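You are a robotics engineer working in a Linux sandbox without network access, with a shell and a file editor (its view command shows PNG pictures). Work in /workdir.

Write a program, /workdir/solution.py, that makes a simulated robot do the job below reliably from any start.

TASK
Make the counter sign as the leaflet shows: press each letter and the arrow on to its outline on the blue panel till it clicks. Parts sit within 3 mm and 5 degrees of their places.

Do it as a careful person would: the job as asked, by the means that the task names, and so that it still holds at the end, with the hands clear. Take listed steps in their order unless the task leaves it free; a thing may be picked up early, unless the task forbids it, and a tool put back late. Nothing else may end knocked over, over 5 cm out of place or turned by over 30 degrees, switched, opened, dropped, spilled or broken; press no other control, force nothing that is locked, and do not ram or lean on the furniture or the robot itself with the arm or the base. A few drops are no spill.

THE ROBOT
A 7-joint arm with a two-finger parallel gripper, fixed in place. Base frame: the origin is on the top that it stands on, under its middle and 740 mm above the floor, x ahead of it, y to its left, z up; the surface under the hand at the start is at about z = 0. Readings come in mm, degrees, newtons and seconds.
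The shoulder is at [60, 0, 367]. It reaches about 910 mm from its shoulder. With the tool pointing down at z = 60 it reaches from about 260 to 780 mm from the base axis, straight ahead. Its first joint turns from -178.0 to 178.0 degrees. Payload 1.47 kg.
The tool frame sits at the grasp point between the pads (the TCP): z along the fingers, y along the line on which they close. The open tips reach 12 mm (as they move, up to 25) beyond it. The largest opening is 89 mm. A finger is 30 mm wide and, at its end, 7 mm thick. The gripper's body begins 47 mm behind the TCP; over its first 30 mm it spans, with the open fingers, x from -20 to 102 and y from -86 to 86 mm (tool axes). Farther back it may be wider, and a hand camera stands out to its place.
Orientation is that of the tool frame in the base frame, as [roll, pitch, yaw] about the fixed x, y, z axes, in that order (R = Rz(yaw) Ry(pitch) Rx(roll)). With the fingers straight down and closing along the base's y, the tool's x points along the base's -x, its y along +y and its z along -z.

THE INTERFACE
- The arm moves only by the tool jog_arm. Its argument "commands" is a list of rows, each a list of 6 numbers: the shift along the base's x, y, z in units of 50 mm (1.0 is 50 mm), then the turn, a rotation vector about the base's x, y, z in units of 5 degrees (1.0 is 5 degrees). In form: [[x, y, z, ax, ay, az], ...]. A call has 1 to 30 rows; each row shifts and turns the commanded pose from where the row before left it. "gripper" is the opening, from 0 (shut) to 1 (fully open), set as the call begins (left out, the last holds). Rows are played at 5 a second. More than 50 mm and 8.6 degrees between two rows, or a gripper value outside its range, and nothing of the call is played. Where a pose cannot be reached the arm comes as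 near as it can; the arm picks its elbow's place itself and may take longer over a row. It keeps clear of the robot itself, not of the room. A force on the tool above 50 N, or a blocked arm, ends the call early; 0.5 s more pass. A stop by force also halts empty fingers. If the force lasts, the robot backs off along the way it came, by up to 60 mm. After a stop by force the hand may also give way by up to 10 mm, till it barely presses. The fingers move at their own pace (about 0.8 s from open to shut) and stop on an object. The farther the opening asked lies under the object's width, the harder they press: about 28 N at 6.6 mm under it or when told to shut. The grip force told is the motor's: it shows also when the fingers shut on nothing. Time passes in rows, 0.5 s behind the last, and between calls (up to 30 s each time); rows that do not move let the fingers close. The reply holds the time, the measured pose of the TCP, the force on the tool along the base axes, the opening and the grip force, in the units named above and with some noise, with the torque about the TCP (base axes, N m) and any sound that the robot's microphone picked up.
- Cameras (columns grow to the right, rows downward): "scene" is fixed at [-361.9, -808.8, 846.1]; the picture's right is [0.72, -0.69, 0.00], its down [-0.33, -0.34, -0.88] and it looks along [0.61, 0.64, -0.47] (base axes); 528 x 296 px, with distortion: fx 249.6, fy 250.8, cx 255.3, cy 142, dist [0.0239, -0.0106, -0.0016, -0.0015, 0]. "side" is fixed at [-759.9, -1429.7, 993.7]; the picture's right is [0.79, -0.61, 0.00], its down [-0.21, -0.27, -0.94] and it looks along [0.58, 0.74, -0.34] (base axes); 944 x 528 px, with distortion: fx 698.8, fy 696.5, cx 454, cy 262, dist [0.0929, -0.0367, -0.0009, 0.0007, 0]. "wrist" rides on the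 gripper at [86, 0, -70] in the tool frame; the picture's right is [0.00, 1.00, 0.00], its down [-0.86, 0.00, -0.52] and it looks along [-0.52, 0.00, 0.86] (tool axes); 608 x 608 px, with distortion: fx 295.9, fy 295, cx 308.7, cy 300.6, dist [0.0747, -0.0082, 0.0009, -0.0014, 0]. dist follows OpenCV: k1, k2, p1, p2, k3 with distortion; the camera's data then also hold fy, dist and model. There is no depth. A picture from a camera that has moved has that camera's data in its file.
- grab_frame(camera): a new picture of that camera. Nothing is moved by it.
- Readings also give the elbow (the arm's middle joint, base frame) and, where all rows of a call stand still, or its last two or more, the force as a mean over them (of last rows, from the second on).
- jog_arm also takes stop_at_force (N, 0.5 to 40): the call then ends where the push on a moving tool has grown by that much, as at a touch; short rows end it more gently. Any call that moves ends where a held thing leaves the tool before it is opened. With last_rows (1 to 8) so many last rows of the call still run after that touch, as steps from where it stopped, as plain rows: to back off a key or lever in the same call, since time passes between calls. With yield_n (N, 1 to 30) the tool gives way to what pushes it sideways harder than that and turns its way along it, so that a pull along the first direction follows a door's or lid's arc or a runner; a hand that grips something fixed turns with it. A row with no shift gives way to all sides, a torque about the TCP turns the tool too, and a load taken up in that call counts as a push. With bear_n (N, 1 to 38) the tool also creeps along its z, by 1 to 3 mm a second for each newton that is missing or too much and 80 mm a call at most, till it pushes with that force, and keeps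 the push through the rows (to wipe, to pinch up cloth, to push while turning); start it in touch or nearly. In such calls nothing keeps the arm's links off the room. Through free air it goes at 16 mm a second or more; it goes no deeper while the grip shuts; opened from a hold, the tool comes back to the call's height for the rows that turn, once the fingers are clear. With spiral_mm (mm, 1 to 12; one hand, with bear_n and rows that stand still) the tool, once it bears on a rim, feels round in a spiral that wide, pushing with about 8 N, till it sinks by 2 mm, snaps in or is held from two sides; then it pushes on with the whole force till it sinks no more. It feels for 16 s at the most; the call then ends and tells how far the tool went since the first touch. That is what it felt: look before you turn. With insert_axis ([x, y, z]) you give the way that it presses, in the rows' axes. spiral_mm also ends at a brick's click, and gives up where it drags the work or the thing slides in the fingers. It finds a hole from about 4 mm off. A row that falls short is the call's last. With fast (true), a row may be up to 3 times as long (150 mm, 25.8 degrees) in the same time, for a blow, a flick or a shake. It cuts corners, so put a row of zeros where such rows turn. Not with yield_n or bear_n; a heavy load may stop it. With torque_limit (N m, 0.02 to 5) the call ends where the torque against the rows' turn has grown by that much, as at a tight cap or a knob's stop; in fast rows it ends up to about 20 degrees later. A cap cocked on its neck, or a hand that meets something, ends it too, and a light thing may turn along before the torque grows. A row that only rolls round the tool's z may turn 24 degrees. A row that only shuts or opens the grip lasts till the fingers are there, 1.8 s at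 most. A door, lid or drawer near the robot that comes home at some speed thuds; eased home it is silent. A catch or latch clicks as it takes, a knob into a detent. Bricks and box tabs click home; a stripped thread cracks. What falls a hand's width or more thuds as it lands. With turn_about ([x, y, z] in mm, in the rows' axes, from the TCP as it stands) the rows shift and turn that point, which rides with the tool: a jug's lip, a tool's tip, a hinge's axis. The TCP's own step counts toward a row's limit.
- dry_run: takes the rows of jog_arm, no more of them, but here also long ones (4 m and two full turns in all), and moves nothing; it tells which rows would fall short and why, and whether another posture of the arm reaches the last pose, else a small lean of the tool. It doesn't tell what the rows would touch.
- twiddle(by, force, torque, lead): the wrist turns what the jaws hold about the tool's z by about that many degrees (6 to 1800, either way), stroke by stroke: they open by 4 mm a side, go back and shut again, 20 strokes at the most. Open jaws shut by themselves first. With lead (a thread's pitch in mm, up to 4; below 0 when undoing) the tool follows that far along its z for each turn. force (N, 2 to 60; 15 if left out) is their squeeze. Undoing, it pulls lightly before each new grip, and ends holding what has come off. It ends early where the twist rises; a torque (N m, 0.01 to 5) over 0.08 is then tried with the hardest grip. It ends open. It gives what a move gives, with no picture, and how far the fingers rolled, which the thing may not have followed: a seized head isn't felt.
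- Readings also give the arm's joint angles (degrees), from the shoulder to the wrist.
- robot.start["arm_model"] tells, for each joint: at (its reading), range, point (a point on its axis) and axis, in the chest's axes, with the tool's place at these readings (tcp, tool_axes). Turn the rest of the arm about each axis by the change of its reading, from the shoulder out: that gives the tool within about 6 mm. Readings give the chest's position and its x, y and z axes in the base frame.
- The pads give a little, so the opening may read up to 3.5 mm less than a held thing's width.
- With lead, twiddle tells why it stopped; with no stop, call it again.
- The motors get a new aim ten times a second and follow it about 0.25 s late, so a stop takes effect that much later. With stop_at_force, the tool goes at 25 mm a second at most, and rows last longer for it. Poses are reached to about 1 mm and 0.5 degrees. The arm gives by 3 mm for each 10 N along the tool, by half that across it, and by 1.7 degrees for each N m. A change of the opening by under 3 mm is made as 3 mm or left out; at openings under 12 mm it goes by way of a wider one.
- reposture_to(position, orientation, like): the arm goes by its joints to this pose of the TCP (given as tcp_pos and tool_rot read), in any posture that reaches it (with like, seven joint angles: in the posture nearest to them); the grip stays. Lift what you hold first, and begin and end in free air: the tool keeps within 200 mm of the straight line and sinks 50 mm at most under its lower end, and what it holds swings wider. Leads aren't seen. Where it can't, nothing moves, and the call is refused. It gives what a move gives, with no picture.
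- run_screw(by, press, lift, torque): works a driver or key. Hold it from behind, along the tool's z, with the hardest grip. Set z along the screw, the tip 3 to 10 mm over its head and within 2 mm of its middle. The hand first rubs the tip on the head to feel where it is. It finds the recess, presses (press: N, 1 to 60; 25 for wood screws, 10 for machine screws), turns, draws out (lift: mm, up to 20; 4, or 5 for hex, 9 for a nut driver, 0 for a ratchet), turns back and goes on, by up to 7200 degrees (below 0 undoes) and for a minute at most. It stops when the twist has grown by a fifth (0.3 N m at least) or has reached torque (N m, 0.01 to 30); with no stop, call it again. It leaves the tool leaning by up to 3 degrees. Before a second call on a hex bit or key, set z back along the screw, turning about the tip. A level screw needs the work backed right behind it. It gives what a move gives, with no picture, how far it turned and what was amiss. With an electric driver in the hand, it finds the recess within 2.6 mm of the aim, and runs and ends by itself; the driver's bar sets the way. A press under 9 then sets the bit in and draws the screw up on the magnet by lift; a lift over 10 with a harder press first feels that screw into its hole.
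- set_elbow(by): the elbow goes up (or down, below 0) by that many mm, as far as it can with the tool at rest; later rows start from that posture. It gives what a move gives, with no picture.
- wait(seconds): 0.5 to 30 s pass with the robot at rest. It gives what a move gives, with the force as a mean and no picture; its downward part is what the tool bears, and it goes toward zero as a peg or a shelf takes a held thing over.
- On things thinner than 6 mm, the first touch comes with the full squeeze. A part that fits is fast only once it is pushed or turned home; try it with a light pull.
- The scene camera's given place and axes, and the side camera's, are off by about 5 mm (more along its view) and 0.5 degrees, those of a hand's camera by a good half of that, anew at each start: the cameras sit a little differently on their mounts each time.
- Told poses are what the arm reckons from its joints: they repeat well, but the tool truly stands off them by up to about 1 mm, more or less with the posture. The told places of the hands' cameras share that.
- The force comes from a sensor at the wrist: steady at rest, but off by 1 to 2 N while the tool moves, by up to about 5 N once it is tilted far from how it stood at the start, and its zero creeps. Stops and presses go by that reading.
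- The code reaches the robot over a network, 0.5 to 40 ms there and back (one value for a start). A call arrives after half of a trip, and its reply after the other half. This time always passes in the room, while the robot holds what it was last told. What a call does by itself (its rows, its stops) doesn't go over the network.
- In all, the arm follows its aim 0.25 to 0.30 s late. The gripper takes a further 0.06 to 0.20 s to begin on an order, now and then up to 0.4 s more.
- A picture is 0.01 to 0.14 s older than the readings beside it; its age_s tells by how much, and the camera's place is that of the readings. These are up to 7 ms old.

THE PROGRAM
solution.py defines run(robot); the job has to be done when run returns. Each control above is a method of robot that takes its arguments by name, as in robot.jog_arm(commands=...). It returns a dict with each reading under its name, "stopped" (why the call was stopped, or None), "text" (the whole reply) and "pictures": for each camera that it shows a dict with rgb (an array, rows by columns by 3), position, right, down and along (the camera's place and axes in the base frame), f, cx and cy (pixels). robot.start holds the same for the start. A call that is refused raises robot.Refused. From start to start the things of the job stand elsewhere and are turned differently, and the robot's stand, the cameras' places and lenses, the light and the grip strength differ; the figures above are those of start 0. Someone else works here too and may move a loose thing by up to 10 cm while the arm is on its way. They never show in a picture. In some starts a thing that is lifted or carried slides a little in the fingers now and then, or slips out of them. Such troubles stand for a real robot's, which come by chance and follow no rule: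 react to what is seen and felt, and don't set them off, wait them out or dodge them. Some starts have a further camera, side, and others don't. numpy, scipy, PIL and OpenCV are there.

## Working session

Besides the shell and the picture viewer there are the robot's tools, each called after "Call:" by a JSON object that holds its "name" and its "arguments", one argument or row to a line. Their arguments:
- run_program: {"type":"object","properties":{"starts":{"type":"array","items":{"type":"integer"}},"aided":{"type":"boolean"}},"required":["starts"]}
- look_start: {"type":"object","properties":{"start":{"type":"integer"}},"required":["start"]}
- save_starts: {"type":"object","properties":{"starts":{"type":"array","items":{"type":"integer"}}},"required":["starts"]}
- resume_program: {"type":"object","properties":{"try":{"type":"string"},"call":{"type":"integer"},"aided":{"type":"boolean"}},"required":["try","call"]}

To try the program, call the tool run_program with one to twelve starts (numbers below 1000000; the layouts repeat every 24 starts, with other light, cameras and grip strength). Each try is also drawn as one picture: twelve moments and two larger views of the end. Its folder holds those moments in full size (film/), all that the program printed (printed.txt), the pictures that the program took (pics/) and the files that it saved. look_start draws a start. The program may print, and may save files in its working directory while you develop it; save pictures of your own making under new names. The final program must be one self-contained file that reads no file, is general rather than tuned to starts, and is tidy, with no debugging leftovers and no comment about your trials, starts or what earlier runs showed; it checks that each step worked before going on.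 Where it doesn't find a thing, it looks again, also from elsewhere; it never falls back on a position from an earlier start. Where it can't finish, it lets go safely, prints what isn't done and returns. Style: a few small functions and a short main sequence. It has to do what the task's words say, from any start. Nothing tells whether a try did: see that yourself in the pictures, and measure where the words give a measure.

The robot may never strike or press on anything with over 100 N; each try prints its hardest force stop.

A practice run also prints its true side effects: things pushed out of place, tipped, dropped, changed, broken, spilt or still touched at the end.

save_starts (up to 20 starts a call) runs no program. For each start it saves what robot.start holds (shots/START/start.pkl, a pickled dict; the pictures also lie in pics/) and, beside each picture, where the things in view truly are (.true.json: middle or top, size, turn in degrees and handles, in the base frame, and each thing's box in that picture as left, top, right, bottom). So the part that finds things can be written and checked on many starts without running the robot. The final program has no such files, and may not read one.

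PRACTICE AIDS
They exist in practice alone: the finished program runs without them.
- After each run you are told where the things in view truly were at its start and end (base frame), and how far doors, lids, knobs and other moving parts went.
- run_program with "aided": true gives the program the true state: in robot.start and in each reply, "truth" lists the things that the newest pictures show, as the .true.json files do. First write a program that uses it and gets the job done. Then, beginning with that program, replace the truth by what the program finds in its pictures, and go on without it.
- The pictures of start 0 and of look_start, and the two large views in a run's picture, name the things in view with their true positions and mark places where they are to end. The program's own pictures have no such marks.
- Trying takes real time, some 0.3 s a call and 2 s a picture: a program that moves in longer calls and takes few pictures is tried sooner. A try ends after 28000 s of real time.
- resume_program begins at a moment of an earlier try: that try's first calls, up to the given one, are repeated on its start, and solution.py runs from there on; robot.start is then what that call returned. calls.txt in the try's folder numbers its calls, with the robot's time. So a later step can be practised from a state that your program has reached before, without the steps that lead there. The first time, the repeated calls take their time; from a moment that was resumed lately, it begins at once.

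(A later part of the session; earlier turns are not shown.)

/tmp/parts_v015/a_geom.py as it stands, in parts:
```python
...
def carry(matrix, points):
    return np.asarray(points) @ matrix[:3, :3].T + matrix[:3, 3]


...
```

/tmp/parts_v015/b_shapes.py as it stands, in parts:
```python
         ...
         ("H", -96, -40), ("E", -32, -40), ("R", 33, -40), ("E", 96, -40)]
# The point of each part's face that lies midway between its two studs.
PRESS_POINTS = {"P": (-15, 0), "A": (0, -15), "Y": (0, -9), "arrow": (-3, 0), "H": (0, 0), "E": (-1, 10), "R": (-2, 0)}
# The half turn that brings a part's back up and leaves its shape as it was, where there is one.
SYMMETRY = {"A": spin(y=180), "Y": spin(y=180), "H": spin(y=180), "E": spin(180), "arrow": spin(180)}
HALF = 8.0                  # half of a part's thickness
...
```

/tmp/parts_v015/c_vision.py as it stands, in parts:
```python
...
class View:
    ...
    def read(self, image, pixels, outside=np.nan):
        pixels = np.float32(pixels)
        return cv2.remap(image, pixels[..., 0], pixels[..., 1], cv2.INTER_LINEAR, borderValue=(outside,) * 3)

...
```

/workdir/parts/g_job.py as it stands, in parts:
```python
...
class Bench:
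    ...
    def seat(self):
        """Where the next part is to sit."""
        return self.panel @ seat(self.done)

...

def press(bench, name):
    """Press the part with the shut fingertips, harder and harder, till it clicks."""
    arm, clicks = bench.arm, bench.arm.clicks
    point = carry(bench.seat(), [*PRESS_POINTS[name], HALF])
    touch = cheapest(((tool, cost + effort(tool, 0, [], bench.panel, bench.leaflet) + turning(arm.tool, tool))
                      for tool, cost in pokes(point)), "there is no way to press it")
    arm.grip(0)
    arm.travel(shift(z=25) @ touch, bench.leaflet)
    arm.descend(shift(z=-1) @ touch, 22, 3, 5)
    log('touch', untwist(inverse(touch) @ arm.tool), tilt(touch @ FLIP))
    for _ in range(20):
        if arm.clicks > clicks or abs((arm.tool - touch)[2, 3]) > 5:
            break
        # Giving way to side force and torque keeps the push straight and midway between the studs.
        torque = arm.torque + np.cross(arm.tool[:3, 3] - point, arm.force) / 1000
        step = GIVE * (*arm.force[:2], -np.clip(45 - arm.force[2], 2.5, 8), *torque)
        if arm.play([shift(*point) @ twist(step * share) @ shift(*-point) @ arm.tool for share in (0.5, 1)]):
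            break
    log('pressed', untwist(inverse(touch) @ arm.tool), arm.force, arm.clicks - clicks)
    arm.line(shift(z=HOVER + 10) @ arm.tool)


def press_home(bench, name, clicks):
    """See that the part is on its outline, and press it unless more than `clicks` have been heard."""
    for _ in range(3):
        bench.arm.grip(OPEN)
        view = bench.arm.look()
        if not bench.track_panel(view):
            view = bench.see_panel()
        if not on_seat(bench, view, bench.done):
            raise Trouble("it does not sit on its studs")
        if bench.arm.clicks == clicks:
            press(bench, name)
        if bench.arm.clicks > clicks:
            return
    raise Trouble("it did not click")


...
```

```bash
cd /workdir && for d in runs/018_start63 runs/019_start67; do cat $d/log.txt | cut -c1-260 | sed 's/w=.*q=[^]]*]//;s/jog_ {[^}]*}//'; done
```

```text
panel [540.13  53.82  11.99   0.04   0.   -69.15] 1
offset 0
  [1]  t=100.4 p=[551.0, 159.9, 92.5] r=[179.6, -0.4, 21.2] F=[-0.3, 0.2, -0.3] M=[-0.05, -0.04, 0.0]  mean force: [-0.23, 0.28, -0.44]
  [2] dry every row is in reach
  [3]  t=101.2 p=[540.9, 160.1, 78.6] r=[179.8, -0.1, 18.3] F=[0.2, 0.1, -0.2] M=[-0.02, 0.04, 0.0]  
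  [4]  t=103.7 p=[539.7, 159.8, 53.7] r=[-179.8, -0.2, 18.3] F=[-0.3, 0.1, 0.6] M=[-0.05, -0.06, 0.0]  stopped in row 9: the force on the tool changed by as much as was asked; th
touch [-0.68 -0.17 -0.85  0.2   0.2   0.1 ] 0.0
  [5]  t=104.7 p=[540.0, 160.0, 53.6] r=[-179.8, -0.2, 18.4] F=[-1.5, -0.6, 4.3] M=[-0.02, -0.02, 0.0]  
  [6]  t=105.6 p=[540.0, 160.0, 53.5] r=[-179.8, -0.1, 18.4] F=[-5.3, -1.8, 11.4] M=[-0.08, 0.06, 0.02]  
  [7]  t=106.5 p=[540.0, 160.0, 53.5] r=[-179.8, -0.2, 18.4] F=[-5.8, -2.5, 15.1] M=[-0.08, 0.08, 0.03]  
  [8]  t=107.5 p=[539.9, 160.0, 53.4] r=[-179.8, -0.3, 18.5] F=[-6.0, -1.9, 18.1] M=[-0.07, 0.09, 0.06]  
  [9]  t=108.4 p=[539.8, 160.2, 53.3] r=[179.7, -0.4, 18.6] F=[-6.9, -2.5, 24.1] M=[-0.08, 0.22, 0.03]  
  [10]  t=109.3 p=[539.8, 160.2, 53.3] r=[179.6, -0.5, 18.6] F=[-7.1, -3.2, 27.7] M=[-0.11, 0.26, 0.07]  
  [11]  t=110.3 p=[539.7, 160.2, 53.0] r=[179.6, -0.6, 18.6] F=[-6.9, -2.3, 30.5] M=[-0.13, 0.27, 0.05]  
  [12]  t=111.2 p=[539.6, 159.8, 52.4] r=[179.9, -0.4, 18.6] F=[-6.5, -2.8, 33.9] M=[-0.1, 0.48, 0.0]  heard: snap
pressed [-0.78 -0.2   0.45 -0.1   0.4  -0.19] [-6.5 -2.8 33.9] 1
  [13]  t=112.5 p=[533.5, 157.8, 99.0] r=[179.9, 0.0, 18.6] F=[0.0, -0.4, -0.1] M=[0.05, -0.01, -0.01]  
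real 19.816472053527832 cpu 0.266430994
panel [501.06 -64.44  11.94  -0.16  -0.02 134.96] 1
offset 0
  [1]  t=88.1 p=[532.4, -168.4, 95.9] r=[-179.7, -32.5, 44.5] F=[-0.1, 0.1, -0.2] M=[-0.04, -0.02, 0.05]  mean force: [-0.02, 0.02, -0.03]
  [2] dry every row is in reach
  [3]  t=90.8 p=[543.8, -160.8, 78.2] r=[-179.6, 0.2, 41.6] F=[0.3, 0.0, 0.0] M=[-0.01, 0.05, 0.0]  
  [4]  t=93.3 p=[544.7, -160.5, 53.8] r=[179.7, 0.0, 41.6] F=[0.4, -0.2, 0.8] M=[0.04, 0.04, 0.01]  stopped in row 9: the force on the tool changed by as much as was asked; the 
touch [ 1.01 -0.22 -0.91 -0.3   0.   -0.03] 0.0
  [5]  t=94.3 p=[544.8, -160.5, 53.8] r=[179.7, 0.0, 41.6] F=[-1.3, 0.6, 4.6] M=[0.04, 0.11, -0.02]  
  [6]  t=95.3 p=[544.8, -160.5, 53.7] r=[179.7, -0.1, 41.6] F=[-2.8, 1.7, 10.7] M=[0.08, 0.19, 0.01]  
  [7]  t=96.2 p=[545.0, -160.7, 53.6] r=[-179.8, 0.0, 41.6] F=[-5.5, 2.7, 14.5] M=[0.06, 0.2, 0.0]  
  [8]  t=97.2 p=[545.0, -160.6, 53.6] r=[180.0, -0.1, 41.6] F=[-5.4, 2.5, 17.9] M=[0.06, 0.22, 0.01]  
  [9]  t=98.1 p=[544.9, -160.6, 53.5] r=[179.9, -0.2, 41.6] F=[-5.9, 2.2, 22.8] M=[0.07, 0.25, 0.01]  
  [10]  t=99.1 p=[545.0, -160.5, 53.4] r=[179.9, -0.2, 41.6] F=[-8.0, 3.0, 27.4] M=[0.09, 0.27, 0.02]  
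  [11]  t=100.0 p=[545.2, -160.3, 53.1] r=[179.9, 0.0, 41.6] F=[-6.6, 2.6, 30.1] M=[0.08, 0.26, 0.01]  
  [12]  t=101.0 p=[544.8, -160.4, 52.1] r=[179.9, -0.1, 41.6] F=[-8.3, 3.5, 34.3] M=[0.06, 0.3, 0.02]  heard: snap
pressed [ 1.15 -0.23  0.79 -0.1   0.1  -0.03] [-8.3  3.5 34.3] 1
  [13]  t=103.1 p=[539.6, -159.7, 99.2] r=[-179.3, 0.3, 41.6] F=[0.3, 0.0, 0.2] M=[0.0, 0.05, 0.0]  
real 24.328575134277344 cpu 0.27346177
```

```bash
cd /workdir && python3 - <<'E'
p='parts/b_shapes.py'; s=open(p).read()
a=s.index("# The point of each part's face"); b=s.index("# The half turn")
s=s[:a]+s[b:]; open(p,'w').write(s)
p='parts/g_job.py'; s=open(p).read()
s=s.replace("point = carry(bench.seat(), [*PRESS_POINTS[name], HALF])","point = carry(bench.seat(), [0, 0, HALF])")
s=s.replace('''def press(bench, name):
    """Press the part with the shut fingertips, harder and harder, till it clicks."""''','''def press(bench):
    """Press the middle of the part with the shut fingertips, harder and harder, till it clicks."""''')
s=s.replace("keeps the push straight and midway between the studs.","keeps the push straight and in the middle.")
s=s.replace("            press(bench, name)\n","            press(bench)\n")
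s=s.replace("def press_home(bench, name, clicks):","def press_home(bench, clicks):").replace("press_home(bench, name, clicks)","press_home(bench, clicks)")
open(p,'w').write(s)
E
grep -n "PRESS_POINTS\|press(\|press_home" parts/*.py; sh dev/build.sh; ls runs/015_start63
```

```text
parts/g_job.py:315:def press(bench):
parts/g_job.py:337:def press_home(bench, clicks):
parts/g_job.py:347:            press(bench)
parts/g_job.py:400:            return press_home(bench, clicks)
calls.txt
film
film.png
log.txt
pics
printed.txt
shots.pkl
solution.py
```

Call:
{"name": "run_program", "arguments": {
  "starts": [76,77,79,81,80,82,83,84,87,91]
}}

```text
start 76: the program ran to its end; ended at 416 s after 333 calls; force stops 0; side effects: none; picture: runs/020_start76/film.png
truly, at the start (base frame, mm): blue sign panel middle [482.0, -151.0, 9.0], turned 47.0 degrees; letter p middle [661.0, -302.0, 17.0], turned 143.0 degrees; letter a middle [599.0, -364.0, 17.0], turned 128.0 degrees; letter y middle [293.0, -78.0, 17.0], turned 63.0 degrees; sign arrow middle [234.0, 115.0, 15.0], turned -127.0 degrees; letter h middle [733.0, -359.0, 17.0], turned -117.0 degrees; letter e middle [653.0, -460.0, 17.0], turned 154.0 degrees; letter r middle [211.0, -24.0, 17.0], turned -79.0 degrees; letter e middle [372.0, 18.0, 17.0], turned -101.0 degrees; right letter board middle [274.0, 1.0, 5.0], turned 144.0 degrees
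truly, at the end (base frame, mm): blue sign panel middle [482.0, -151.0, 9.0], turned 47.0 degrees; letter p middle [387.0, -194.0, 20.0], turned 47.0 degrees; letter a middle [431.0, -147.0, 20.0], turned 47.0 degrees; letter y middle [474.0, -100.0, 20.0], turned 47.0 degrees; sign arrow middle [518.0, -53.0, 20.0], turned 46.0 degrees; letter h middle [445.0, -248.0, 20.0], turned -133.0 degrees; letter e middle [489.0, -202.0, 20.0], turned 47.0 degrees; letter r middle [533.0, -154.0, 20.0], turned 47.0 degrees; letter e middle [576.0, -108.0, 20.0], turned 47.0 degrees; counter sign leaflet middle [258.0, -326.0, 133.0], turned 136.0 degrees; right letter board middle [274.0, 1.0, 5.0], turned 144.0 degrees; left letter board middle [661.0, -364.0, 5.0], turned 135.0 degrees
truly, parts that move: brown spares carton back bottom flap turns from 90 (shut) to 0 (open) degrees: 0 at the start, 0 to 0 on the way, 0 at the end; brown spares carton right bottom flap turns from 90 (shut) to 0 (open) degrees: -0 at the start, -0 to -0 on the way, -0 at the end; brown spares carton left bottom flap turns from 90 (shut) to 0 (open) degrees: 0 at the start, 0 to 0 on the way, 0 at the end; brown spares carton front bottom flap turns from 90 (shut) to 0 (open) degrees: 0 at the start, 0 to 0 on the way, 0 at the end
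P: the fingers did not close on it
The sign is made: all parts have clicked home.

start 77: the program ran to its end; ended at 410 s after 332 calls; force stops 0; side effects: none; picture: runs/020_start77/film.png
truly, at the start (base frame, mm): blue sign panel middle [364.0, -321.0, 9.0], turned 179.0 degrees; letter p middle [335.0, -508.0, 17.0], turned 65.0 degrees; letter a middle [226.0, -536.0, 17.0], turned 39.0 degrees; letter y middle [333.0, -104.0, 17.0], turned -66.0 degrees; sign arrow middle [396.0, 30.0, 17.0], turned -138.0 degrees; letter h middle [396.0, -611.0, 17.0], turned -100.0 degrees; letter e middle [232.0, -639.0, 17.0], turned -98.0 degrees; letter r middle [318.0, 17.0, 17.0], turned -34.0 degrees; letter e middle [410.0, -42.0, 14.0], turned -95.0 degrees; counter sign leaflet middle [47.0, -374.0, 133.0], turned 90.0 degrees; left letter board middle [310.0, -575.0, 5.0], turned 90.0 degrees
truly, at the end (base frame, mm): blue sign panel middle [364.0, -322.0, 9.0], turned 179.0 degrees; letter p middle [460.0, -362.0, 20.0], turned 180.0 degrees; letter a middle [396.0, -362.0, 20.0], turned -180.0 degrees; letter y middle [332.0, -361.0, 20.0], turned 180.0 degrees; sign arrow middle [267.0, -361.0, 20.0], turned 180.0 degrees; letter h middle [461.0, -282.0, 20.0], turned 179.0 degrees; letter e middle [397.0, -282.0, 20.0], turned 179.0 degrees; letter r middle [332.0, -281.0, 20.0], turned 179.0 degrees; letter e middle [269.0, -281.0, 20.0], turned 179.0 degrees; left letter board middle [310.0, -575.0, 5.0], turned 90.0 degrees; counter sign leaflet middle [47.0, -374.0, 133.0], turned 90.0 degrees; right letter board middle [310.0, -25.0, 5.0], turned 90.0 degrees
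truly, parts that move: brown spares carton left bottom flap turns from 90 (shut) to 0 (open) degrees: 0 at the start, 0 to 0 on the way, 0 at the end; brown spares carton front bottom flap turns from 90 (shut) to 0 (open) degrees: 0 at the start, 0 to 0 on the way, 0 at the end; brown spares carton back bottom flap turns from 90 (shut) to 0 (open) degrees: 0 at the start, 0 to 0 on the way, 0 at the end
The sign is made: all parts have clicked home.

start 79: the program ran to its end; ended at 423 s after 358 calls; force stops 0; side effects: none; picture: runs/020_start79/film.png
truly, at the start (base frame, mm): blue sign panel middle [367.0, -406.0, 9.0], turned -174.0 degrees; letter p middle [379.0, -592.0, 17.0], turned -175.0 degrees; letter a middle [259.0, -621.0, 17.0], turned 86.0 degrees; letter y middle [292.0, -199.0, 17.0], turned -78.0 degrees; sign arrow middle [357.0, -80.0, 17.0], turned -159.0 degrees; letter h middle [340.0, -713.0, 17.0], turned -138.0 degrees; letter e middle [246.0, -712.0, 17.0], turned 110.0 degrees; letter r middle [274.0, -61.0, 17.0], turned 14.0 degrees; letter e middle [369.0, -157.0, 17.0], turned 50.0 degrees; right letter board middle [301.0, -134.0, 5.0], turned 94.0 degrees
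truly, at the end (base frame, mm): blue sign panel middle [367.0, -406.0, 9.0], turned -174.0 degrees; letter p middle [466.0, -435.0, 20.0], turned -174.0 degrees; letter a middle [403.0, -442.0, 20.0], turned -174.0 degrees; letter y middle [339.0, -449.0, 20.0], turned -174.0 degrees; sign arrow middle [275.0, -456.0, 20.0], turned -174.0 degrees; letter h middle [458.0, -355.0, 20.0], turned -174.0 degrees; letter e middle [394.0, -362.0, 20.0], turned -174.0 degrees; letter r middle [329.0, -370.0, 20.0], turned -174.0 degrees; letter e middle [267.0, -376.0, 20.0], turned -174.0 degrees; counter sign leaflet middle [67.0, -382.0, 133.0], turned 97.0 degrees; left letter board middle [306.0, -662.0, 5.0], turned 93.0 degrees; right letter board middle [301.0, -134.0, 5.0], turned 94.0 degrees
truly, parts that move: brown spares carton left bottom flap turns from 90 (shut) to 0 (open) degrees: 0 at the start, 0 to 0 on the way, 0 at the end; brown spares carton front bottom flap turns from 90 (shut) to 0 (open) degrees: 0 at the start, 0 to 0 on the way, 0 at the end; brown spares carton back bottom flap turns from 90 (shut) to 0 (open) degrees: 0 at the start, 0 to 0 on the way, 0 at the end; brown spares carton right bottom flap turns from 90 (shut) to 0 (open) degrees: -0 at the start, -0 to -0 on the way, -0 at the end
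arrow: the part slipped out of the fingers
H: the part slipped out of the fingers
The sign is made: all parts have clicked home.

start 81: the program ran to its end; ended at 379 s after 319 calls; force stops 0; side effects: none; picture: runs/020_start81/film.png
truly, at the start (base frame, mm): blue sign panel middle [559.0, -71.0, 9.0], turned 143.0 degrees; letter p middle [720.0, -197.0, 17.0], turned 34.0 degrees; letter a middle [670.0, -294.0, 17.0], turned 128.0 degrees; letter y middle [343.0, 33.0, 17.0], turned 141.0 degrees; sign arrow middle [322.0, 192.0, 17.0], turned 68.0 degrees; letter h middle [813.0, -252.0, 17.0], turned -175.0 degrees; letter e middle [716.0, -390.0, 17.0], turned 85.0 degrees; letter r middle [293.0, 121.0, 17.0], turned 49.0 degrees; letter e middle [428.0, 87.0, 17.0], turned 60.0 degrees; counter sign leaflet middle [309.0, -245.0, 133.0], turned 124.0 degrees
truly, at the end (base frame, mm): blue sign panel middle [559.0, -71.0, 9.0], turned 143.0 degrees; letter p middle [612.0, -160.0, 20.0], turned 143.0 degrees; letter a middle [561.0, -122.0, 20.0], turned 143.0 degrees; letter y middle [510.0, -84.0, 20.0], turned 144.0 degrees; sign arrow middle [458.0, -45.0, 20.0], turned 143.0 degrees; letter h middle [660.0, -96.0, 20.0], turned 143.0 degrees; letter e middle [609.0, -58.0, 20.0], turned 143.0 degrees; letter r middle [557.0, -19.0, 20.0], turned 143.0 degrees; letter e middle [506.0, 19.0, 20.0], turned 143.0 degrees; counter sign leaflet middle [309.0, -245.0, 133.0], turned 124.0 degrees; right letter board middle [343.0, 95.0, 5.0], turned 135.0 degrees; left letter board middle [732.0, -294.0, 5.0], turned 135.0 degrees
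truly, parts that move: brown spares carton left bottom flap turns from 90 (shut) to 0 (open) degrees: 0 at the start, 0 to 0 on the way, 0 at the end; brown spares carton front bottom flap turns from 90 (shut) to 0 (open) degrees: 0 at the start, 0 to 0 on the way, 0 at the end; brown spares carton back bottom flap turns from 90 (shut) to 0 (open) degrees: 0 at the start, 0 to 0 on the way, 0 at the end
The sign is made: all parts have clicked home.

start 80: the program ran to its end; ended at 452 s after 380 calls; force stops 0; side effects: none; picture: runs/020_start80/film.png
truly, at the start (base frame, mm): blue sign panel middle [520.0, -48.0, 9.0], turned 150.0 degrees; letter p middle [725.0, -176.0, 17.0], turned 166.0 degrees; letter a middle [640.0, -273.0, 17.0], turned 134.0 degrees; letter y middle [285.0, 27.0, 18.0], turned -170.0 degrees; sign arrow middle [359.0, 205.0, 17.0], turned 37.0 degrees; letter h middle [808.0, -284.0, 16.0], turned -151.0 degrees; letter e middle [715.0, -299.0, 17.0], turned 80.0 degrees; letter r middle [245.0, 132.0, 17.0], turned 130.0 degrees; letter e middle [370.0, 131.0, 17.0], turned 127.0 degrees; right letter board middle [308.0, 131.0, 5.0], turned 135.0 degrees
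truly, at the end (base frame, mm): blue sign panel middle [520.0, -48.0, 9.0], turned 150.0 degrees; letter p middle [583.0, -131.0, 20.0], turned 150.0 degrees; letter a middle [527.0, -99.0, 20.0], turned 150.0 degrees; letter y middle [472.0, -67.0, 20.0], turned 150.0 degrees; sign arrow middle [416.0, -35.0, 20.0], turned 150.0 degrees; letter h middle [623.0, -62.0, 20.0], turned 150.0 degrees; letter e middle [567.0, -30.0, 20.0], turned 150.0 degrees; letter r middle [511.0, 3.0, 20.0], turned 150.0 degrees; letter e middle [456.0, 34.0, 20.0], turned 150.0 degrees; counter sign leaflet middle [307.0, -244.0, 133.0], turned 134.0 degrees; left letter board middle [702.0, -267.0, 5.0], turned 141.0 degrees; right letter board middle [308.0, 131.0, 5.0], turned 135.0 degrees
truly, parts that move: brown spares carton left bottom flap turns from 90 (shut) to 0 (open) degrees: 0 at the start, 0 to 0 on the way, 0 at the end; brown spares carton front bottom flap turns from 90 (shut) to 0 (open) degrees: 0 at the start, 0 to 0 on the way, 0 at the end; brown spares carton back bottom flap turns from 90 (shut) to 0 (open) degrees: 0 at the start, 0 to 0 on the way, 0 at the end
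arrow: the part slipped out of the fingers
arrow: the part slipped out of the fingers
H: it cannot be seated as it is held
The sign is made: all parts have clicked home.

start 82: the program ran to its end; ended at 368 s after 310 calls; force stops 1, the hardest at 50 N; side effects: none; picture: runs/020_start82/film.png
truly, at the start (base frame, mm): blue sign panel middle [271.0, 209.0, 9.0], turned -93.0 degrees; letter p middle [246.0, 431.0, 17.0], turned -82.0 degrees; letter a middle [238.0, 580.0, 13.0], turned 49.0 degrees; letter y middle [328.0, -4.0, 17.0], turned -110.0 degrees; sign arrow middle [249.0, -173.0, 15.0], turned -97.0 degrees; letter h middle [197.0, 498.0, 17.0], turned -169.0 degrees; letter e middle [370.0, 539.0, 17.0], turned -128.0 degrees; letter r middle [238.0, -106.0, 17.0], turned -79.0 degrees; letter e middle [246.0, -31.0, 17.0], turned -98.0 degrees; counter sign leaflet middle [558.0, 121.0, 133.0], turned -85.0 degrees; right letter board middle [290.0, -75.0, 5.0], turned -90.0 degrees; left letter board middle [290.0, 475.0, 5.0], turned -90.0 degrees
truly, at the end (base frame, mm): blue sign panel middle [271.0, 209.0, 9.0], turned -93.0 degrees; letter p middle [316.0, 302.0, 20.0], turned -93.0 degrees; letter a middle [313.0, 238.0, 20.0], turned -92.0 degrees; letter y middle [310.0, 175.0, 20.0], turned -92.0 degrees; sign arrow middle [306.0, 110.0, 20.0], turned -93.0 degrees; letter h middle [237.0, 307.0, 20.0], turned -93.0 degrees; letter e middle [233.0, 243.0, 20.0], turned -93.0 degrees; letter r middle [230.0, 178.0, 20.0], turned -93.0 degrees; letter e middle [226.0, 115.0, 20.0], turned -93.0 degrees; counter sign leaflet middle [558.0, 121.0, 133.0], turned -85.0 degrees; left letter board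 middle [290.0, 475.0, 5.0], turned -90.0 degrees; right letter board middle [290.0, -75.0, 5.0], turned -90.0 degrees
The sign is made: all parts have clicked home.

start 83: the program ran to its end; ended at 622 s after 504 calls; force stops 0; side effects: none; picture: runs/020_start83/film.png
truly, at the start (base frame, mm): blue sign panel middle [506.0, -62.0, 9.0], turned 132.0 degrees; letter p middle [658.0, -203.0, 17.0], turned -127.0 degrees; letter a middle [604.0, -259.0, 17.0], turned -80.0 degrees; letter y middle [293.0, 53.0, 17.0], turned -161.0 degrees; sign arrow middle [319.0, 220.0, 17.0], turned -120.0 degrees; letter h middle [726.0, -152.0, 16.0], turned 4.0 degrees; letter e middle [681.0, -334.0, 17.0], turned 115.0 degrees; letter r middle [223.0, 92.0, 17.0], turned 135.0 degrees; letter e middle [387.0, 144.0, 17.0], turned 64.0 degrees; counter sign leaflet middle [276.0, -213.0, 133.0], turned 138.0 degrees; right letter board middle [301.0, 125.0, 5.0], turned 136.0 degrees; left letter board middle [697.0, -258.0, 5.0], turned 135.0 degrees
truly, at the end (base frame, mm): blue sign panel middle [506.0, -62.0, 9.0], turned 132.0 degrees; letter p middle [540.0, -160.0, 20.0], turned 132.0 degrees; letter a middle [498.0, -112.0, 20.0], turned 132.0 degrees; letter y middle [455.0, -65.0, 20.0], turned 132.0 degrees; sign arrow middle [412.0, -16.0, 20.0], turned 132.0 degrees; letter h middle [600.0, -107.0, 20.0], turned -48.0 degrees; letter e middle [557.0, -59.0, 20.0], turned 132.0 degrees; letter r middle [514.0, -11.0, 20.0], turned 132.0 degrees; letter e middle [472.0, 36.0, 20.0], turned 132.0 degrees; counter sign leaflet middle [276.0, -213.0, 133.0], turned 138.0 degrees; left letter board middle [697.0, -258.0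, 5.0], turned 135.0 degrees; right letter board middle [301.0, 125.0, 5.0], turned 136.0 degrees
Y: it is not seen in the fingers
Y: it cannot be seated as it is held
Y: it cannot be seated as it is held
Y: it cannot be seated as it is held
Y: it cannot be seated as it is held
Y: it is not seen in the fingers
Y: it cannot be seated as it is held
Y: it cannot be seated as it is held
The sign is made: all parts have clicked home.

start 84: the program ran to its end; ended at 421 s after 352 calls; force stops 0; side effects: none; picture: runs/020_start84/film.png
truly, at the start (base frame, mm): blue sign panel middle [483.0, -97.0, 9.0], turned -40.0 degrees; letter p middle [688.0, -270.0, 17.0], turned 62.0 degrees; letter a middle [580.0, -319.0, 17.0], turned -2.0 degrees; letter y middle [234.0, -16.0, 14.0], turned -60.0 degrees; sign arrow middle [278.0, 176.0, 17.0], turned -101.0 degrees; letter h middle [764.0, -312.0, 17.0], turned -21.0 degrees; letter e middle [644.0, -395.0, 17.0], turned -161.0 degrees; letter r middle [209.0, 96.0, 17.0], turned 130.0 degrees; letter e middle [334.0, 95.0, 17.0], turned 127.0 degrees; right letter board middle [272.0, 95.0, 5.0], turned 135.0 degrees; counter sign leaflet middle [263.0, -242.0, 133.0], turned 134.0 degrees
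truly, at the end (base frame, mm): blue sign panel middle [483.0, -97.0, 9.0], turned -40.0 degrees; letter p middle [435.0, -5.0, 20.0], turned -40.0 degrees; letter a middle [484.0, -46.0, 20.0], turned -40.0 degrees; letter y middle [533.0, -87.0, 20.0], turned -40.0 degrees; sign arrow middle [582.0, -128.0, 20.0], turned -39.0 degrees; letter h middle [383.0, -66.0, 20.0], turned -40.0 degrees; letter e middle [432.0, -107.0, 20.0], turned -40.0 degrees; letter r middle [482.0, -149.0, 20.0], turned -40.0 degrees; letter e middle [531.0, -189.0, 20.0], turned -40.0 degrees; counter sign leaflet middle [263.0, -242.0, 133.0], turned 134.0 degrees; left letter board middle [674.0, -311.0, 5.0], turned 127.0 degrees; right letter board middle [273.0, 98.0, 5.0], turned 135.0 degrees
truly, parts that move: brown spares carton back bottom flap turns from 90 (shut) to 0 (open) degrees: 0 at the start, 0 to 0 on the way, 0 at the end; brown spares carton left bottom flap turns from 90 (shut) to 0 (open) degrees: 0 at the start, 0 to 0 on the way, 0 at the end; brown spares carton front bottom flap turns from 90 (shut) to 0 (open) degrees: 0 at the start, 0 to 0 on the way, 0 at the end
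R: the part slipped out of the fingers
E: the part slipped out of the fingers
The sign is made: all parts have clicked home.

start 87: the program ran to its end; ended at 389 s after 322 calls; force stops 0; side effects: none; picture: runs/020_start87/film.png
truly, at the start (base frame, mm): blue sign panel middle [540.0, 53.0, 9.0], turned -69.0 degrees; letter p middle [390.0, -117.0, 17.0], turned 140.0 degrees; letter a middle [226.0, -167.0, 17.0], turned 134.0 degrees; letter y middle [637.0, 264.0, 17.0], turned 52.0 degrees; sign arrow middle [762.0, 265.0, 17.0], turned 50.0 degrees; letter h middle [339.0, -172.0, 17.0], turned -77.0 degrees; letter e middle [288.0, -234.0, 14.0], turned -139.0 degrees; letter r middle [720.0, 330.0, 17.0], turned -25.0 degrees; letter e middle [700.0, 202.0, 17.0], turned 38.0 degrees; left letter board middle [297.0, -112.0, 5.0], turned 52.0 degrees
truly, at the end (base frame, mm): blue sign panel middle [539.0, 54.0, 9.0], turned -69.0 degrees; letter p middle [543.0, 158.0, 20.0], turned -69.0 degrees; letter a middle [566.0, 98.0, 20.0], turned -69.0 degrees; letter y middle [588.0, 38.0, 20.0], turned -70.0 degrees; sign arrow middle [611.0, -22.0, 20.0], turned -69.0 degrees; letter h middle [468.0, 130.0, 20.0], turned -69.0 degrees; letter e middle [491.0, 70.0, 20.0], turned -69.0 degrees; letter r middle [514.0, 9.0, 20.0], turned -69.0 degrees; letter e middle [536.0, -50.0, 20.0], turned -69.0 degrees; right letter board middle [700.0, 264.0, 5.0], turned 46.0 degrees; counter sign leaflet middle [336.0, 305.0, 133.0], turned 45.0 degrees; left letter board middle [297.0, -112.0, 5.0], turned 52.0 degrees
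truly, parts that move: brown spares carton left bottom flap turns from 90 (shut) to 0 (open) degrees: 0 at the start, 0 to 0 on the way, 0 at the end; brown spares carton back bottom flap turns from 90 (shut) to 0 (open) degrees: 0 at the start, 0 to 0 on the way, 0 at the end; brown spares carton front bottom flap turns from 90 (shut) to 0 (open) degrees: 0 at the start, 0 to 0 on the way, 0 at the end
The sign is made: all parts have clicked home.

start 91: the program ran to its end; ended at 448 s after 371 calls; force stops 0; side effects: none; picture: runs/020_start91/film.png
truly, at the start (base frame, mm): blue sign panel middle [502.0, -64.0, 9.0], turned 135.0 degrees; letter p middle [808.0, -274.0, 17.0], turned 36.0 degrees; letter a middle [615.0, -292.0, 17.0], turned 45.0 degrees; letter y middle [330.0, 59.0, 17.0], turned -15.0 degrees; sign arrow middle [289.0, 218.0, 17.0], turned 176.0 degrees; letter h middle [771.0, -204.0, 17.0], turned 141.0 degrees; letter e middle [680.0, -344.0, 17.0], turned -152.0 degrees; letter r middle [268.0, 121.0, 17.0], turned -59.0 degrees; letter e middle [407.0, 96.0, 16.0], turned 127.0 degrees; right letter board middle [308.0, 131.0, 5.0], turned 135.0 degrees
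truly, at the end (base frame, mm): blue sign panel middle [502.0, -64.0, 9.0], turned 135.0 degrees; letter p middle [542.0, -160.0, 20.0], turned 135.0 degrees; letter a middle [496.0, -115.0, 20.0], turned 135.0 degrees; letter y middle [451.0, -70.0, 20.0], turned 135.0 degrees; sign arrow middle [406.0, -24.0, 20.0], turned 135.0 degrees; letter h middle [598.0, -103.0, 20.0], turned -45.0 degrees; letter e middle [553.0, -58.0, 20.0], turned 135.0 degrees; letter r middle [507.0, -12.0, 20.0], turned 135.0 degrees; letter e middle [463.0, 32.0, 20.0], turned 135.0 degrees; counter sign leaflet middle [310.0, -243.0, 133.0], turned 136.0 degrees; right letter board middle [308.0, 131.0, 5.0], turned 135.0 degrees; left letter board middle [704.0, -260.0, 5.0], turned 139.0 degrees
H: the part slipped out of the fingers
R: the fingers did not close on it
The sign is made: all parts have clicked home.
```

```bash
cd /workdir && python3 dev/press.py 020 | awk '/mean/ || $3>=33'; grep -n "^PRINT\|^held\|^pinch\|^hover\|^lay\|^width\|^lineup\|scan Y\|^grasp" runs/020_start83/log.txt | sed -n 14,125p | cut -c1-200
```

```text
P pre mean 26.9
   020_start79 pre 33 post 36 lat 8 cop 1 -2 lean 0 roll 87 True
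   020_start77 pre 35 post 35 lat 10 cop 0 -1 lean 0 roll -2 True
A pre mean 27.3
   020_start82 pre 37 post 42 lat 7 cop 1 -2 lean 0 roll 76 True
Y pre mean 24.9
arrow pre mean 23.5
   020_start84 pre 34 post 36 lat 9 cop -2 0 lean 0 roll 86 True
H pre mean 24.2
   020_start91 pre 33 post 35 lat 7 cop 4 -0 lean 0 roll -26 True
E pre mean 24.6
   020_start91 pre 33 post 40 lat 7 cop 2 3 lean 0 roll -0 True
   020_start77 pre 35 post 39 lat 8 cop 1 -2 lean 0 roll 80 True
R pre mean 27.1
   020_start81 pre 33 post 34 lat 9 cop 2 1 lean 0 roll 84 True
   020_start79 pre 34 post 39 lat 8 cop 1 -2 lean 0 roll 60 True
   020_start77 pre 34 post 38 lat 6 cop 1 -3 lean 0 roll -86 True
   020_start83 pre 34 post 39 lat 8 cop 1 6 lean 0 roll 87 True
82:held [-0.16  0.13  0.08 -0.04  0.11 -0.03] 0.8150460665428944
84:lineup 10.0 0.09245459918792595 0.13349643138703415
108:pinch 180 0.0 52.0 0.016200711891105207 (array([-1.34, -1.17,  0.  ]), np.float64(125.11222311387881))
115:hover A [ 602.89 -259.06   17.46   -0.21   -0.14  -80.62] 0 0.9343069875777209 1.7082133030214548 1.597815978863075
116:pinch 180 0.0 52.0 0.016200711891105207 (array([-0.22, -0.08, -0.  ]), np.float64(124.87963140240556))
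121:grasp off [ 0.11 -0.08  0.46  0.24  0.12  0.08]
123:width 52.1 52.0
130:held [ 2.12 -0.01 -0.75  0.4  -0.3   0.25] 0.8272716345684776
132:lineup 30.0 2.3621602463065736 0.5632009548833969
136:held [-0.06  0.33  0.08 -0.16  0.31 -0.  ] 0.8740735387479693
138:lineup 10.0 0.17481206769423144 0.35128677044406303
168:  scan Y [ 291.21   53.34   15.52   -4.1     0.84 -161.13] 3 0.85 True 1
171:pinch 270 12.000000000000028 12.894117647058819 3.5546110032559435 (array([12.97,  3.09, -0.  ]), np.float64(91.4287171013869))
177:hover Y [ 292.3    51.68   16.     -0.04   -0.19 -160.99] 0 0.8660530015340498 2.04155288298398 2.9432203902170557
178:pinch 270 12.000000000000028 12.894117647058819 3.5546110032559435 (array([11.86,  0.52, -0.  ]), np.float64(92.24819866583962))
183:grasp off [ 0.02 -0.32  0.34  0.31 -0.18 -0.3 ]
185:width 11.9 12.894117647058819
192:held [ 1.67  1.98  0.56 -0.09 -2.27 -0.41] 0.4989459702566092
193:PRINT Y: it is not seen in the fingers
195:lay [588.  96.   8.  -0.  -0. 140.] 0.0 (array([ 7.46, -9.04, -0.  ]), np.float64(38.8234051207624))
206:  scan Y [ 513.42   42.33   17.54    0.02    0.03 -119.86] 0 0 False 1
207:  scan Y [587.45  97.36  11.95  -0.14   0.01 140.23] 0 0.78 True 0
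208:pinch 180 0.0 52.0 0.020574367622550042 (array([-0.06, -0.09,  0.  ]), np.float64(-50.228999061217394))
215:hover Y [586.18  96.26   8.21   0.23  -0.06 140.55] 0 0.8999029857177684 4.097715654803465 0.4320905393440674
216:pinch 180 0.0 52.0 0.020574367622550042 (array([ 0.13,  0.13, -0.  ]), np.float64(-49.81172714388777))
221:grasp off [ 0.13  0.19  0.61 -0.09  0.28 -0.15]
223:width 52.1 52.0
225:PRINT Y: it cannot be seated as it is held
227:lay [588.  96.   8.   0.   0. 140.] 0.0 (array([-0.21, -0.19, -0.  ]), np.float64(-50.21544259894834))
237:  scan Y [589.43  95.05  11.93   0.38  -0.05 140.1 ] 0 0.89 True 0
239:pinch 240 8.537736562175269e-07 40.53794179050561 0.6091687203318351 (array([ 0.17,  0.24, -0.  ]), np.float64(11.587539847690987))
244:hover Y [587.72  95.81   7.72   0.1    0.02 140.04] 0 0.8772074457014273 4.604884923665489 0.22953410655425505
245:pinch 240 8.537736562175269e-07 40.53794179050561 0.7004141542402227 (array([0.02, 0.08, 0.  ]), np.float64(11.411734603320879))
250:grasp off [ 0.49 -0.63  0.57 -0.24 -0.23  0.24]
252:width 40.0 40.53794179050561
254:PRINT Y: it cannot be seated as it is held
256:lay [588.  96.   8.   0.   0. 140.] 0.0 (array([-0.28,  0.18,  0.  ]), np.float64(11.075720952307488))
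267:  scan Y [588.4   98.77  10.88  -0.33   0.04 139.71] 0 0.86 True 0
268:pinch 300 0.0 40.537941790505606 0.6091687203318357 (array([-0.15, -0.2 , -0.  ]), np.float64(70.27230581023599))
273:hover Y [588.14  97.4    7.49  -0.39   0.21 139.66] 0 0.8727039398849988 3.6611143253863174 0.14650739927464704
274:pinch 300 0.0 40.537941790505606 0.8145632751520732 (array([-0.29, -0.18,  0.  ]), np.float64(70.3569859139116))
279:grasp off [-0.84  0.51  1.22 -0.03  0.21 -0.14]
281:width 40.0 40.537941790505606
283:PRINT Y: it cannot be seated as it is held
285:lay [588.  96.   8.  -0.  -0. 140.] 0.0 (array([0.16, 0.12, 0.  ]), np.float64(70.53319115548818))
298:  scan Y [ 498.17   69.6    21.45 -101.04  -34.42  -99.06] 89 0.37 False 0
299:  scan Y [587.69  95.65  11.44   0.36   0.03 140.62] 0 0.81 True 0
300:pinch 120 0.0 40.537941790505606 0.6091687203318383 (array([ 0.11,  0.25, -0.  ]), np.float64(-108.45816025545648))
305:hover Y [587.55  96.46   7.66  -0.01  -0.45 140.49] 0 0.8063937500381745 3.863943296923526 0.4842436749457077
306:pinch 120 0.0 40.537941790505606 0.7804185603871311 (array([ 0.3 , -0.18, -0.  ]), np.float64(-108.67212617569407))
311:grasp off [ 0.22  0.36  0.06  0.13 -0.16  0.09]
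313:width 40.0 40.537941790505606
315:PRINT Y: it cannot be seated as it is held
317:lay [588.  96.   8.   0.   0. 180.] 2.4148365394514667e-06 (array([ 0.16,  0.03, -0.  ]), np.float64(-68.26914397639862))
329:  scan Y [ 585.81   97.61   11.69    0.51    0.01 -179.69] 0 0.82 True 0
330:pinch 270 12.000000000000028 12.894117647058819 3.5546110032559435 (array([11.68, -2.82, -0.  ]), np.float64(77.99889470420698))
335:hover Y [ 586.32   96.34    8.      0.27   -0.21 -179.8 ] 0 0.8916504318831755 3.93627938394382 0.23971550112152862
336:pinch 270 12.000000000000028 12.894117647058819 3.5711847336503753 (array([11.57, -2.64,  0.  ]), np.float64(78.00773797753668))
341:grasp off [ 0.44 -0.39  0.69  0.37 -0.36  0.03]
343:width 11.9 12.894117647058819
348:held [ 2.22  1.78 -1.28  1.24 -2.44 -1.01] 0.5025792695723011
350:lineup 30.0 2.0659830717844887 2.9048035717780967
354:held [-0.14 -0.08  0.13  0.2  -0.33  0.11] 0.4337294217584002
355:PRINT Y: it is not seen in the fingers
357:lay [588.  96.   8.   0.  -0. 140.] 1.9090959104164224e-06 (array([  6.66, -11.3 ,   0.  ]), np.float64(39.73159597005841))
367:  scan Y [590.26  96.98  11.72  -0.01  -0.01 141.01] 0 0.78 True 0
368:pinch 0 0.0 52.0 0.020574367622550077 (array([ 0.  , -0.02, -0.  ]), np.float64(130.64988631352912))
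374:hover Y [589.11  96.18   7.73  -0.35   0.11 140.84] 0 0.917584667334996 4.232814192921463 0.32450554364813766
375:pinch 0 0.0 52.0 0.12571604122759317 (array([-0.21, -0.19, -0.  ]), np.float64(130.53025254792811))
380:grasp off [-0.12 -0.21  0.68 -0.29  0.08  0.04]
382:width 52.1 52.0
384:PRINT Y: it cannot be seated as it is held
386:lay [588.  96.   8.   0.   0.  80.] 1.9090959104164224e-06 (array([-0.03, -0.3 ,  0.  ]), np.float64(69.67239146563028))
396:  scan Y [587.1   96.95  11.33  -0.09   0.25  79.85] 0 0.9 True 0
397:pinch 60 0.0 40.53794179050561 0.6091687203318359 (array([-0.19,  0.16,  0.  ]), np.float64(128.94432130268066))
402:hover Y [586.57  95.6    7.49  -0.39   0.12  79.77] 0 0.8715839182884502 4.106769970025851 0.30982301554047015
403:pinch 60 0.0 40.53794179050561 0.829147253998803 (array([-0.36, -0.08,  0.  ]), np.float64(128.99264447917585))
408:grasp off [-0.57  0.36  0.3   0.13 -0.27 -0.22]
410:width 40.0 40.53794179050561
412:PRINT Y: it cannot be seated as it is held
414:lay [588.  96.   8.  -0.   0.  20.] 2.561320938754782e-06 (array([-0.2 ,  0.22, -0.  ]), np.float64(67.80276584449562))
425:  scan Y [588.17  95.49  11.41  -0.02   0.17  20.  ] 0 0.84 True 0
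426:pinch 90 12.000000000000028 12.894117647058819 3.999055447700388 (array([-11.78,  -2.24,  -0.  ]), np.float64(101.58803696229604))
432:hover Y [586.97  95.66   7.43  -0.38   0.05  20.04] 0 0.9189984890685621 4.159959169332251 0.37784569384180233
433:pinch 90 12.000000000000028 12.894117647058819 4.161034883181255 (array([-12.14,  -2.37,   0.  ]), np.float64(101.57103145943564))
438:grasp off [-0.16  0.2   0.29 -0.08  0.17  0.16]
440:width 11.9 12.894117647058819
450:held [ 1.17 -0.3  -0.16 -0.06  0.44 -0.58] 0.7031436242558046
452:lineup 30.0 1.5907367621569415 0.7404416497064867
456:held [-0.13 -0.36 -0.18 -0.08 -0.53 -0.03] 0.7323589104921934
458:lineup 10.0 0.6004146630008224 0.5329033151113184
481:pinch 138 0.0 38.427493536052964 1.1485615103314146 (array([ 0.63, -1.06,  0.  ]), np.float64(-22.94199944270305))
487:hover arrow [ 318.15  220.42   16.18   -0.46   -0.71 -119.55] 1 0.8550302900680267 2.2227411870763567 2.1858614564343957
488:pinch 138 0.0 38.427493536052964 1.1485615103314146 (array([-0.51,  0.47, -0.  ]), np.float64(-21.709114903807855))
493:grasp off [ 0.45  0.01  0.42  0.15 -0.15  0.14]
495:width 38.3 38.427493536052964
501:held [ 1.2   0.18 -0.99 -0.53 -0.17  1.15] 0.8827471574927347
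503:lineup 30.0 1.4270493108732876 1.263867098714289
507:held [ 0.65 -0.15  0.1  -0.17  0.05  0.05] 0.817749900095993
509:lineup 10.0 0.4919535306477743 0.18413736367421865
530:pinch 186 8.537736562175269e-07 52.96948011836204 1.7117515515474404 (array([-11.62,   6.52,  -0.  ]), np.float64(23.582541861953633))
536:hover H [ 725.54 -152.12   15.09  -15.89  -14.74 -174.01] 14 0.8742317716216579 0.9101424139719186 1.061316963954656
537:pinch 186 8.537736562175269e-07 52.96948011836204 1.7117515515474404 (array([-12.05,   7.5 ,  -0.  ]), np.float64(23.581693444535883))
542:grasp off [-0.01  0.39  0.45 -0.14 -0.06  0.04]
544:width 52.9 52.96948011836204
549:held [ 0.04  0.78 -0.19 -0.31 -0.13 -0.26] 0.790339951941352
551:lineup 30.0 0.930415209855666 0.46846450671892403
555:held [-0.29 -0.04  0.34 -0.06  0.14 -0.11] 0.7785010654396819
557:lineup 10.0 0.35303208134372116 0.20165722478046325
581:pinch 180 0.0 52.00000000000001 0.0037585979824439246 (array([-1.08, -0.54,  0.  ]), np.float64(-37.196504619627866))
586:hover E [ 680.07 -334.94   16.79   -0.21    0.74  114.52] 1 0.8319920120202764 1.4797932738117425 0.6297685155395818
587:pinch 180 0.0 52.00000000000001 0.0037585979824439246 (array([-0.64, -0.13,  0.  ]), np.float64(-37.11897428469006))
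```

```bash
cd /workdir && n=$(grep -n "passed its limit" runs/020_start82/log.txt | head -1 | cut -d: -f1); sed -n "$((n-32)),$((n+25))p" runs/020_start82/log.txt | cut -c1-300 | sed 's/q=\[[^]]*\]//'
```

```text
  [156] jog_ {'commands': 1, 'gripper': 0.0} t=197.8 p=[249.0, -180.5, 34.0] r=[-162.9, 1.8, -5.3] F=[-0.5, -0.1, 0.5] M=[0.01, -0.06, -0.03] w=46.8/27.4  mean force: [-0.49, -0.03, 0.25]
width 46.8 47.0
  [157] jog_ {'commands': 4} t=199.1 p=[249.0, -180.2, 77.7] r=[-162.9, 1.9, -5.3] F=[-0.3, -0.1, -0.3] M=[0.02, -0.05, -0.02] w=46.8/27.2  
  [158] dry every row is in reach
  [159] jog_ {'commands': 5} t=200.6 p=[276.9, -35.3, 73.8] r=[-173.2, 5.2, -3.4] F=[-0.5, 0.0, -0.1] M=[0.01, -0.08, -0.02] w=46.8/27.0  
  [160] jog_ {'commands': 5} t=202.2 p=[306.7, 108.5, 71.0] r=[180.0, 0.1, -2.8] F=[0.0, 0.1, -0.2] M=[0.0, -0.02, 0.0] w=46.8/27.9  
  [161] grab
held [ 1.64 -0.33 -0.57  0.89 -0.64  0.68] 0.7667611583399788
panel [271.12 208.24  12.2   -0.01   0.08 -93.26] 0.8125854928745986
lineup 30.0 1.9082930698950737 1.2882934702904645
  [162] dry every row is in reach
  [163] jog_ {'commands': 1} t=203.3 p=[306.8, 109.8, 51.3] r=[-179.1, 0.5, -4.1] F=[-0.4, -0.1, -0.3] M=[0.04, -0.04, 0.0] w=46.8/27.7  
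  [164] grab
held [ 0.03  0.4   0.5  -0.24  0.21 -0.27] 0.7015095690819921
panel [271.13 207.84  12.23  -0.02   0.02 -93.3 ] 0.7962074105395127
lineup 10.0 0.7736690802608377 0.39139746622567856
  [165] jog_ {'commands': 1} t=204.3 p=[305.6, 110.1, 50.4] r=[-179.4, 0.1, -3.6] F=[-0.2, -0.1, -0.3] M=[0.03, -0.03, 0.01] w=46.8/27.5  
  [166] jog_ {'commands': 8, 'stop_at_force': 8} t=206.6 p=[306.4, 109.9, 41.6] r=[-179.1, 0.4, -3.6] F=[-0.8, -0.6, 1.4] M=[0.01, 0.0, 0.02] w=46.8/27.7  stopped in row 8: the force on the tool changed by as much as was asked; the commanded pose now lies on the r
set [-0.24  0.16  0.47  0.01  0.25 -0.02]
  [167] jog_ {'commands': 1, 'gripper': 0.61} t=207.8 p=[306.4, 110.0, 41.6] r=[-179.1, 0.4, -3.6] F=[-0.1, 0.0, -0.1] M=[0.02, -0.02, 0.01] w=54.0/0.0  mean force: [-0.23, -0.16, -0.04]
  [168] jog_ {'commands': 3} t=209.0 p=[306.1, 109.6, 95.9] r=[-179.2, 0.5, -3.6] F=[-0.4, -0.1, -0.1] M=[0.01, -0.06, 0.0] w=54.0/0.0  
  [169] jog_ {'commands': 1, 'gripper': 1.0} t=210.1 p=[306.8, 110.0, 96.8] r=[-179.2, 0.5, -3.6] F=[-0.2, -0.1, -0.3] M=[0.02, -0.03, 0.0] w=88.8/0.1  mean force: [-0.35, -0.05, -0.17]
  [170] grab
panel [271.02 207.81  11.92   0.03  -0.01 -93.31] 0.8170590813828382
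offset 3 [ 0.04  0.92  2.05 -0.41 -0.19  0.34] 0.8733546681516031
  [171] jog_ {'commands': 1, 'gripper': 0.0} t=212.0 p=[306.7, 109.9, 96.6] r=[-179.2, 0.5, -3.6] F=[-0.4, -0.1, -0.3] M=[0.03, -0.06, 0.0] w=0.0/22.9  mean force: [-0.33, -0.07, -0.2]
  [172] jog_ {'commands': 8} t=214.2 p=[306.3, 109.4, 379.6] r=[-179.2, 0.2, -3.7] F=[-0.1, 0.0, 0.0] M=[0.01, -0.04, 0.0] w=0.0/22.8  
  [173] repo {} t=216.1 p=[480.9, 187.1, 380.3] r=[-180.0, 0.2, 23.9] F=[-0.1, -0.3, -0.1] M=[0.07, -0.04, 0.01] w=0.0/22.5  
  [174] dry every row is in reach
  [175] jog_ {'commands': 8} t=218.2 p=[304.7, 109.3, 77.5] r=[-179.9, -0.3, -5.7] F=[0.1, 0.3, -0.1] M=[-0.05, 0.05, 0.01] w=0.0/22.2  
  [176] jog_ {'commands': 9, 'stop_at_force': 5} t=220.7 p=[306.0, 109.2, 54.1] r=[179.8, 0.1, -6.2] F=[0.1, 0.1, 0.8] M=[0.01, -0.01, 0.01] w=0.0/22.9  stopped in row 9: the force on the tool changed by as much as was asked; the commanded pose now lies on the row's line
touch [ 0.6  -0.1  -1.38 -0.2  -0.1   0.18] 0.0
  [177] jog_ {'commands': 2} t=222.0 p=[305.5, 109.1, 52.6] r=[179.8, 0.1, -6.2] F=[-0.9, -0.6, 2.9] M=[0.04, -0.04, 0.01] w=0.0/22.4  heard: snap | stops so far: 1, the hardest at 50 N | stopped in row 2: the force on the tool passed its limit at 50 N (the readings are 
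pressed [ 0.12  0.05  0.12 -0.2  -0.1   0.18] [-0.9 -0.6  2.9] 1
  [178] jog_ {'commands': 4} t=223.3 p=[305.6, 109.2, 117.1] r=[179.8, 0.0, -6.2] F=[0.0, 0.1, -0.4] M=[-0.01, -0.01, 0.0] w=0.0/22.8  stops so far: 1, the hardest at 50 N
pinch 180 0.0 52.00000000000001 0.0037585979824439246 (array([-19.5 ,  -4.53,  -0.  ]), np.float64(-65.30261905559094))
  [179] dry every row is in reach
  [180] jog_ {'commands': 5} t=226.2 p=[247.8, 303.9, 101.7] r=[174.5, -8.6, 11.0] F=[-0.1, 0.0, -0.7] M=[0.01, -0.02, 0.02] w=0.0/22.8  stops so far: 1, the hardest at 50 N
  [181] jog_ {'commands': 5} t=227.9 p=[189.2, 496.6, 87.7] r=[176.3, -19.5, 10.6] F=[-0.3, -0.3, -0.1] M=[0.05, -0.03, 0.03] w=0.0/23.0  stops so far: 1, the hardest at 50 N
  [182] jog_ {'commands': 1, 'gripper': 0.74} t=229.2 p=[189.2, 496.4, 87.4] r=[176.3, -19.5, 10.6] F=[-0.4, -0.1, -0.3] M=[0.02, -0.05, 0.03] w=66.0/0.0  mean force: [-0.43, -0.18, -0.18] | stops so far: 1, the hardest at 50 N
  [183] grab
hover H [ 196.46  497.33   15.72   29.45   -2.97 -167.37] 20 0.9016937473424741 1.3069334110555624 0.30442390780649226
pinch 180 0.0 52.00000000000001 0.0037585979824439246 (array([-19.38,  -4.85,  -0.  ]), np.float64(-65.11554736745455))
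  [184] dry every row is in reach
  [185] jog_ {'commands': 2, 'gripper': 0.74} t=230.6 p=[190.5, 497.7, 62.0] r=[176.3, -19.5, 10.6] F=[-0.5, -0.1, -0.3] M=[0.02, -0.05, 0.03] w=66.0/0.0  stops so far: 1, the hardest at 50 N
  [186] jog_ {'commands': 1, 'gripper': 0.74} t=231.3 p=[190.7, 497.8, 61.9] r=[175.8, -19.7, 10.7] F=[-0.4, -0.2, -0.4] M=[0.02, -0.03, 0.03] w=66.0/0.0  mean force: [-0.33, -0.21, -0.23] | stops so far: 1, the hardest at 50 N
  [187] jog_ {'commands': 8, 'stop_at_force': 5} t=233.5 p=[190.3, 497.4, 31.8] r=[176.3, -19.5, 11.1] F=[-0.4, 0.0, -0.2] M=[0.0, -0.04, 0.01] w=66.0/0.0  stops so far: 1, the hardest at 50 N
grasp off [-0.29 -0.06  0.28  0.29 -0.09 -0.23]
  [188] jog_ {'commands': 1, 'gripper': 0.0} t=235.2 p=[190.3, 497.3, 31.9] r=[176.3, -19.5, 11.1] F=[-0.5, -0.2, 0.2] M=[0.02, -0.05, 0.02] w=52.0/28.3  mean force: [-0.5, -0.09, -0.01] | stops so far: 1, the hardest at 50 N
width 52.0 52.00000000000001
  [189] jog_ {'commands': 4} t=236.5 p=[190.3, 496.9, 75.9] r=[176.3, -19.5, 11.1] F=[-0.4, 0.0, -0.8] M=[0.0, -0.04, 0.02] w=52.0/27.7  stops so far: 1, the hardest at 50 N
  [190] dry every row is in reach
  [191] jog_ {'commands': 7} t=238.5 p=[215.4, 393.5, 70.7] r=[172.1, -4.7, 53.5] F=[-0.7, -0.2, -0.5] M=[0.03, -0.08, 0.02] w=52.0/27.3  stops so far: 1, the hardest at 50 N
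  [192] set_ {'by': 250} t=239.5 p=[215.7, 394.0, 70.8] r=[172.1, -4.7, 53.3] F=[-0.3, 0.1, -0.4] M=[-0.01, -0.04, 0.01] w=52.0/27.7  out of reach, approached as far as the arm can: row 1 | stops so far: 1, the hardest at 50 N
  [193] jog_ {'commands': 6} t=241.2 p=[236.3, 305.4, 66.7] r=[-179.5, 0.2, 87.0] F=[-0.3, 0.2, -0.5] M=[-0.01, -0.03, 0.01] w=52.0/27.6  stops so far: 1, the hardest at 50 N
  [194] grab
held [ 0.02 -0.54 -0.22 -0.02  0.04 -0.02] 0.7777120395113566
panel [270.24 207.98  12.12  -0.05  -0.07 -93.29] 0.8701131474470379
```

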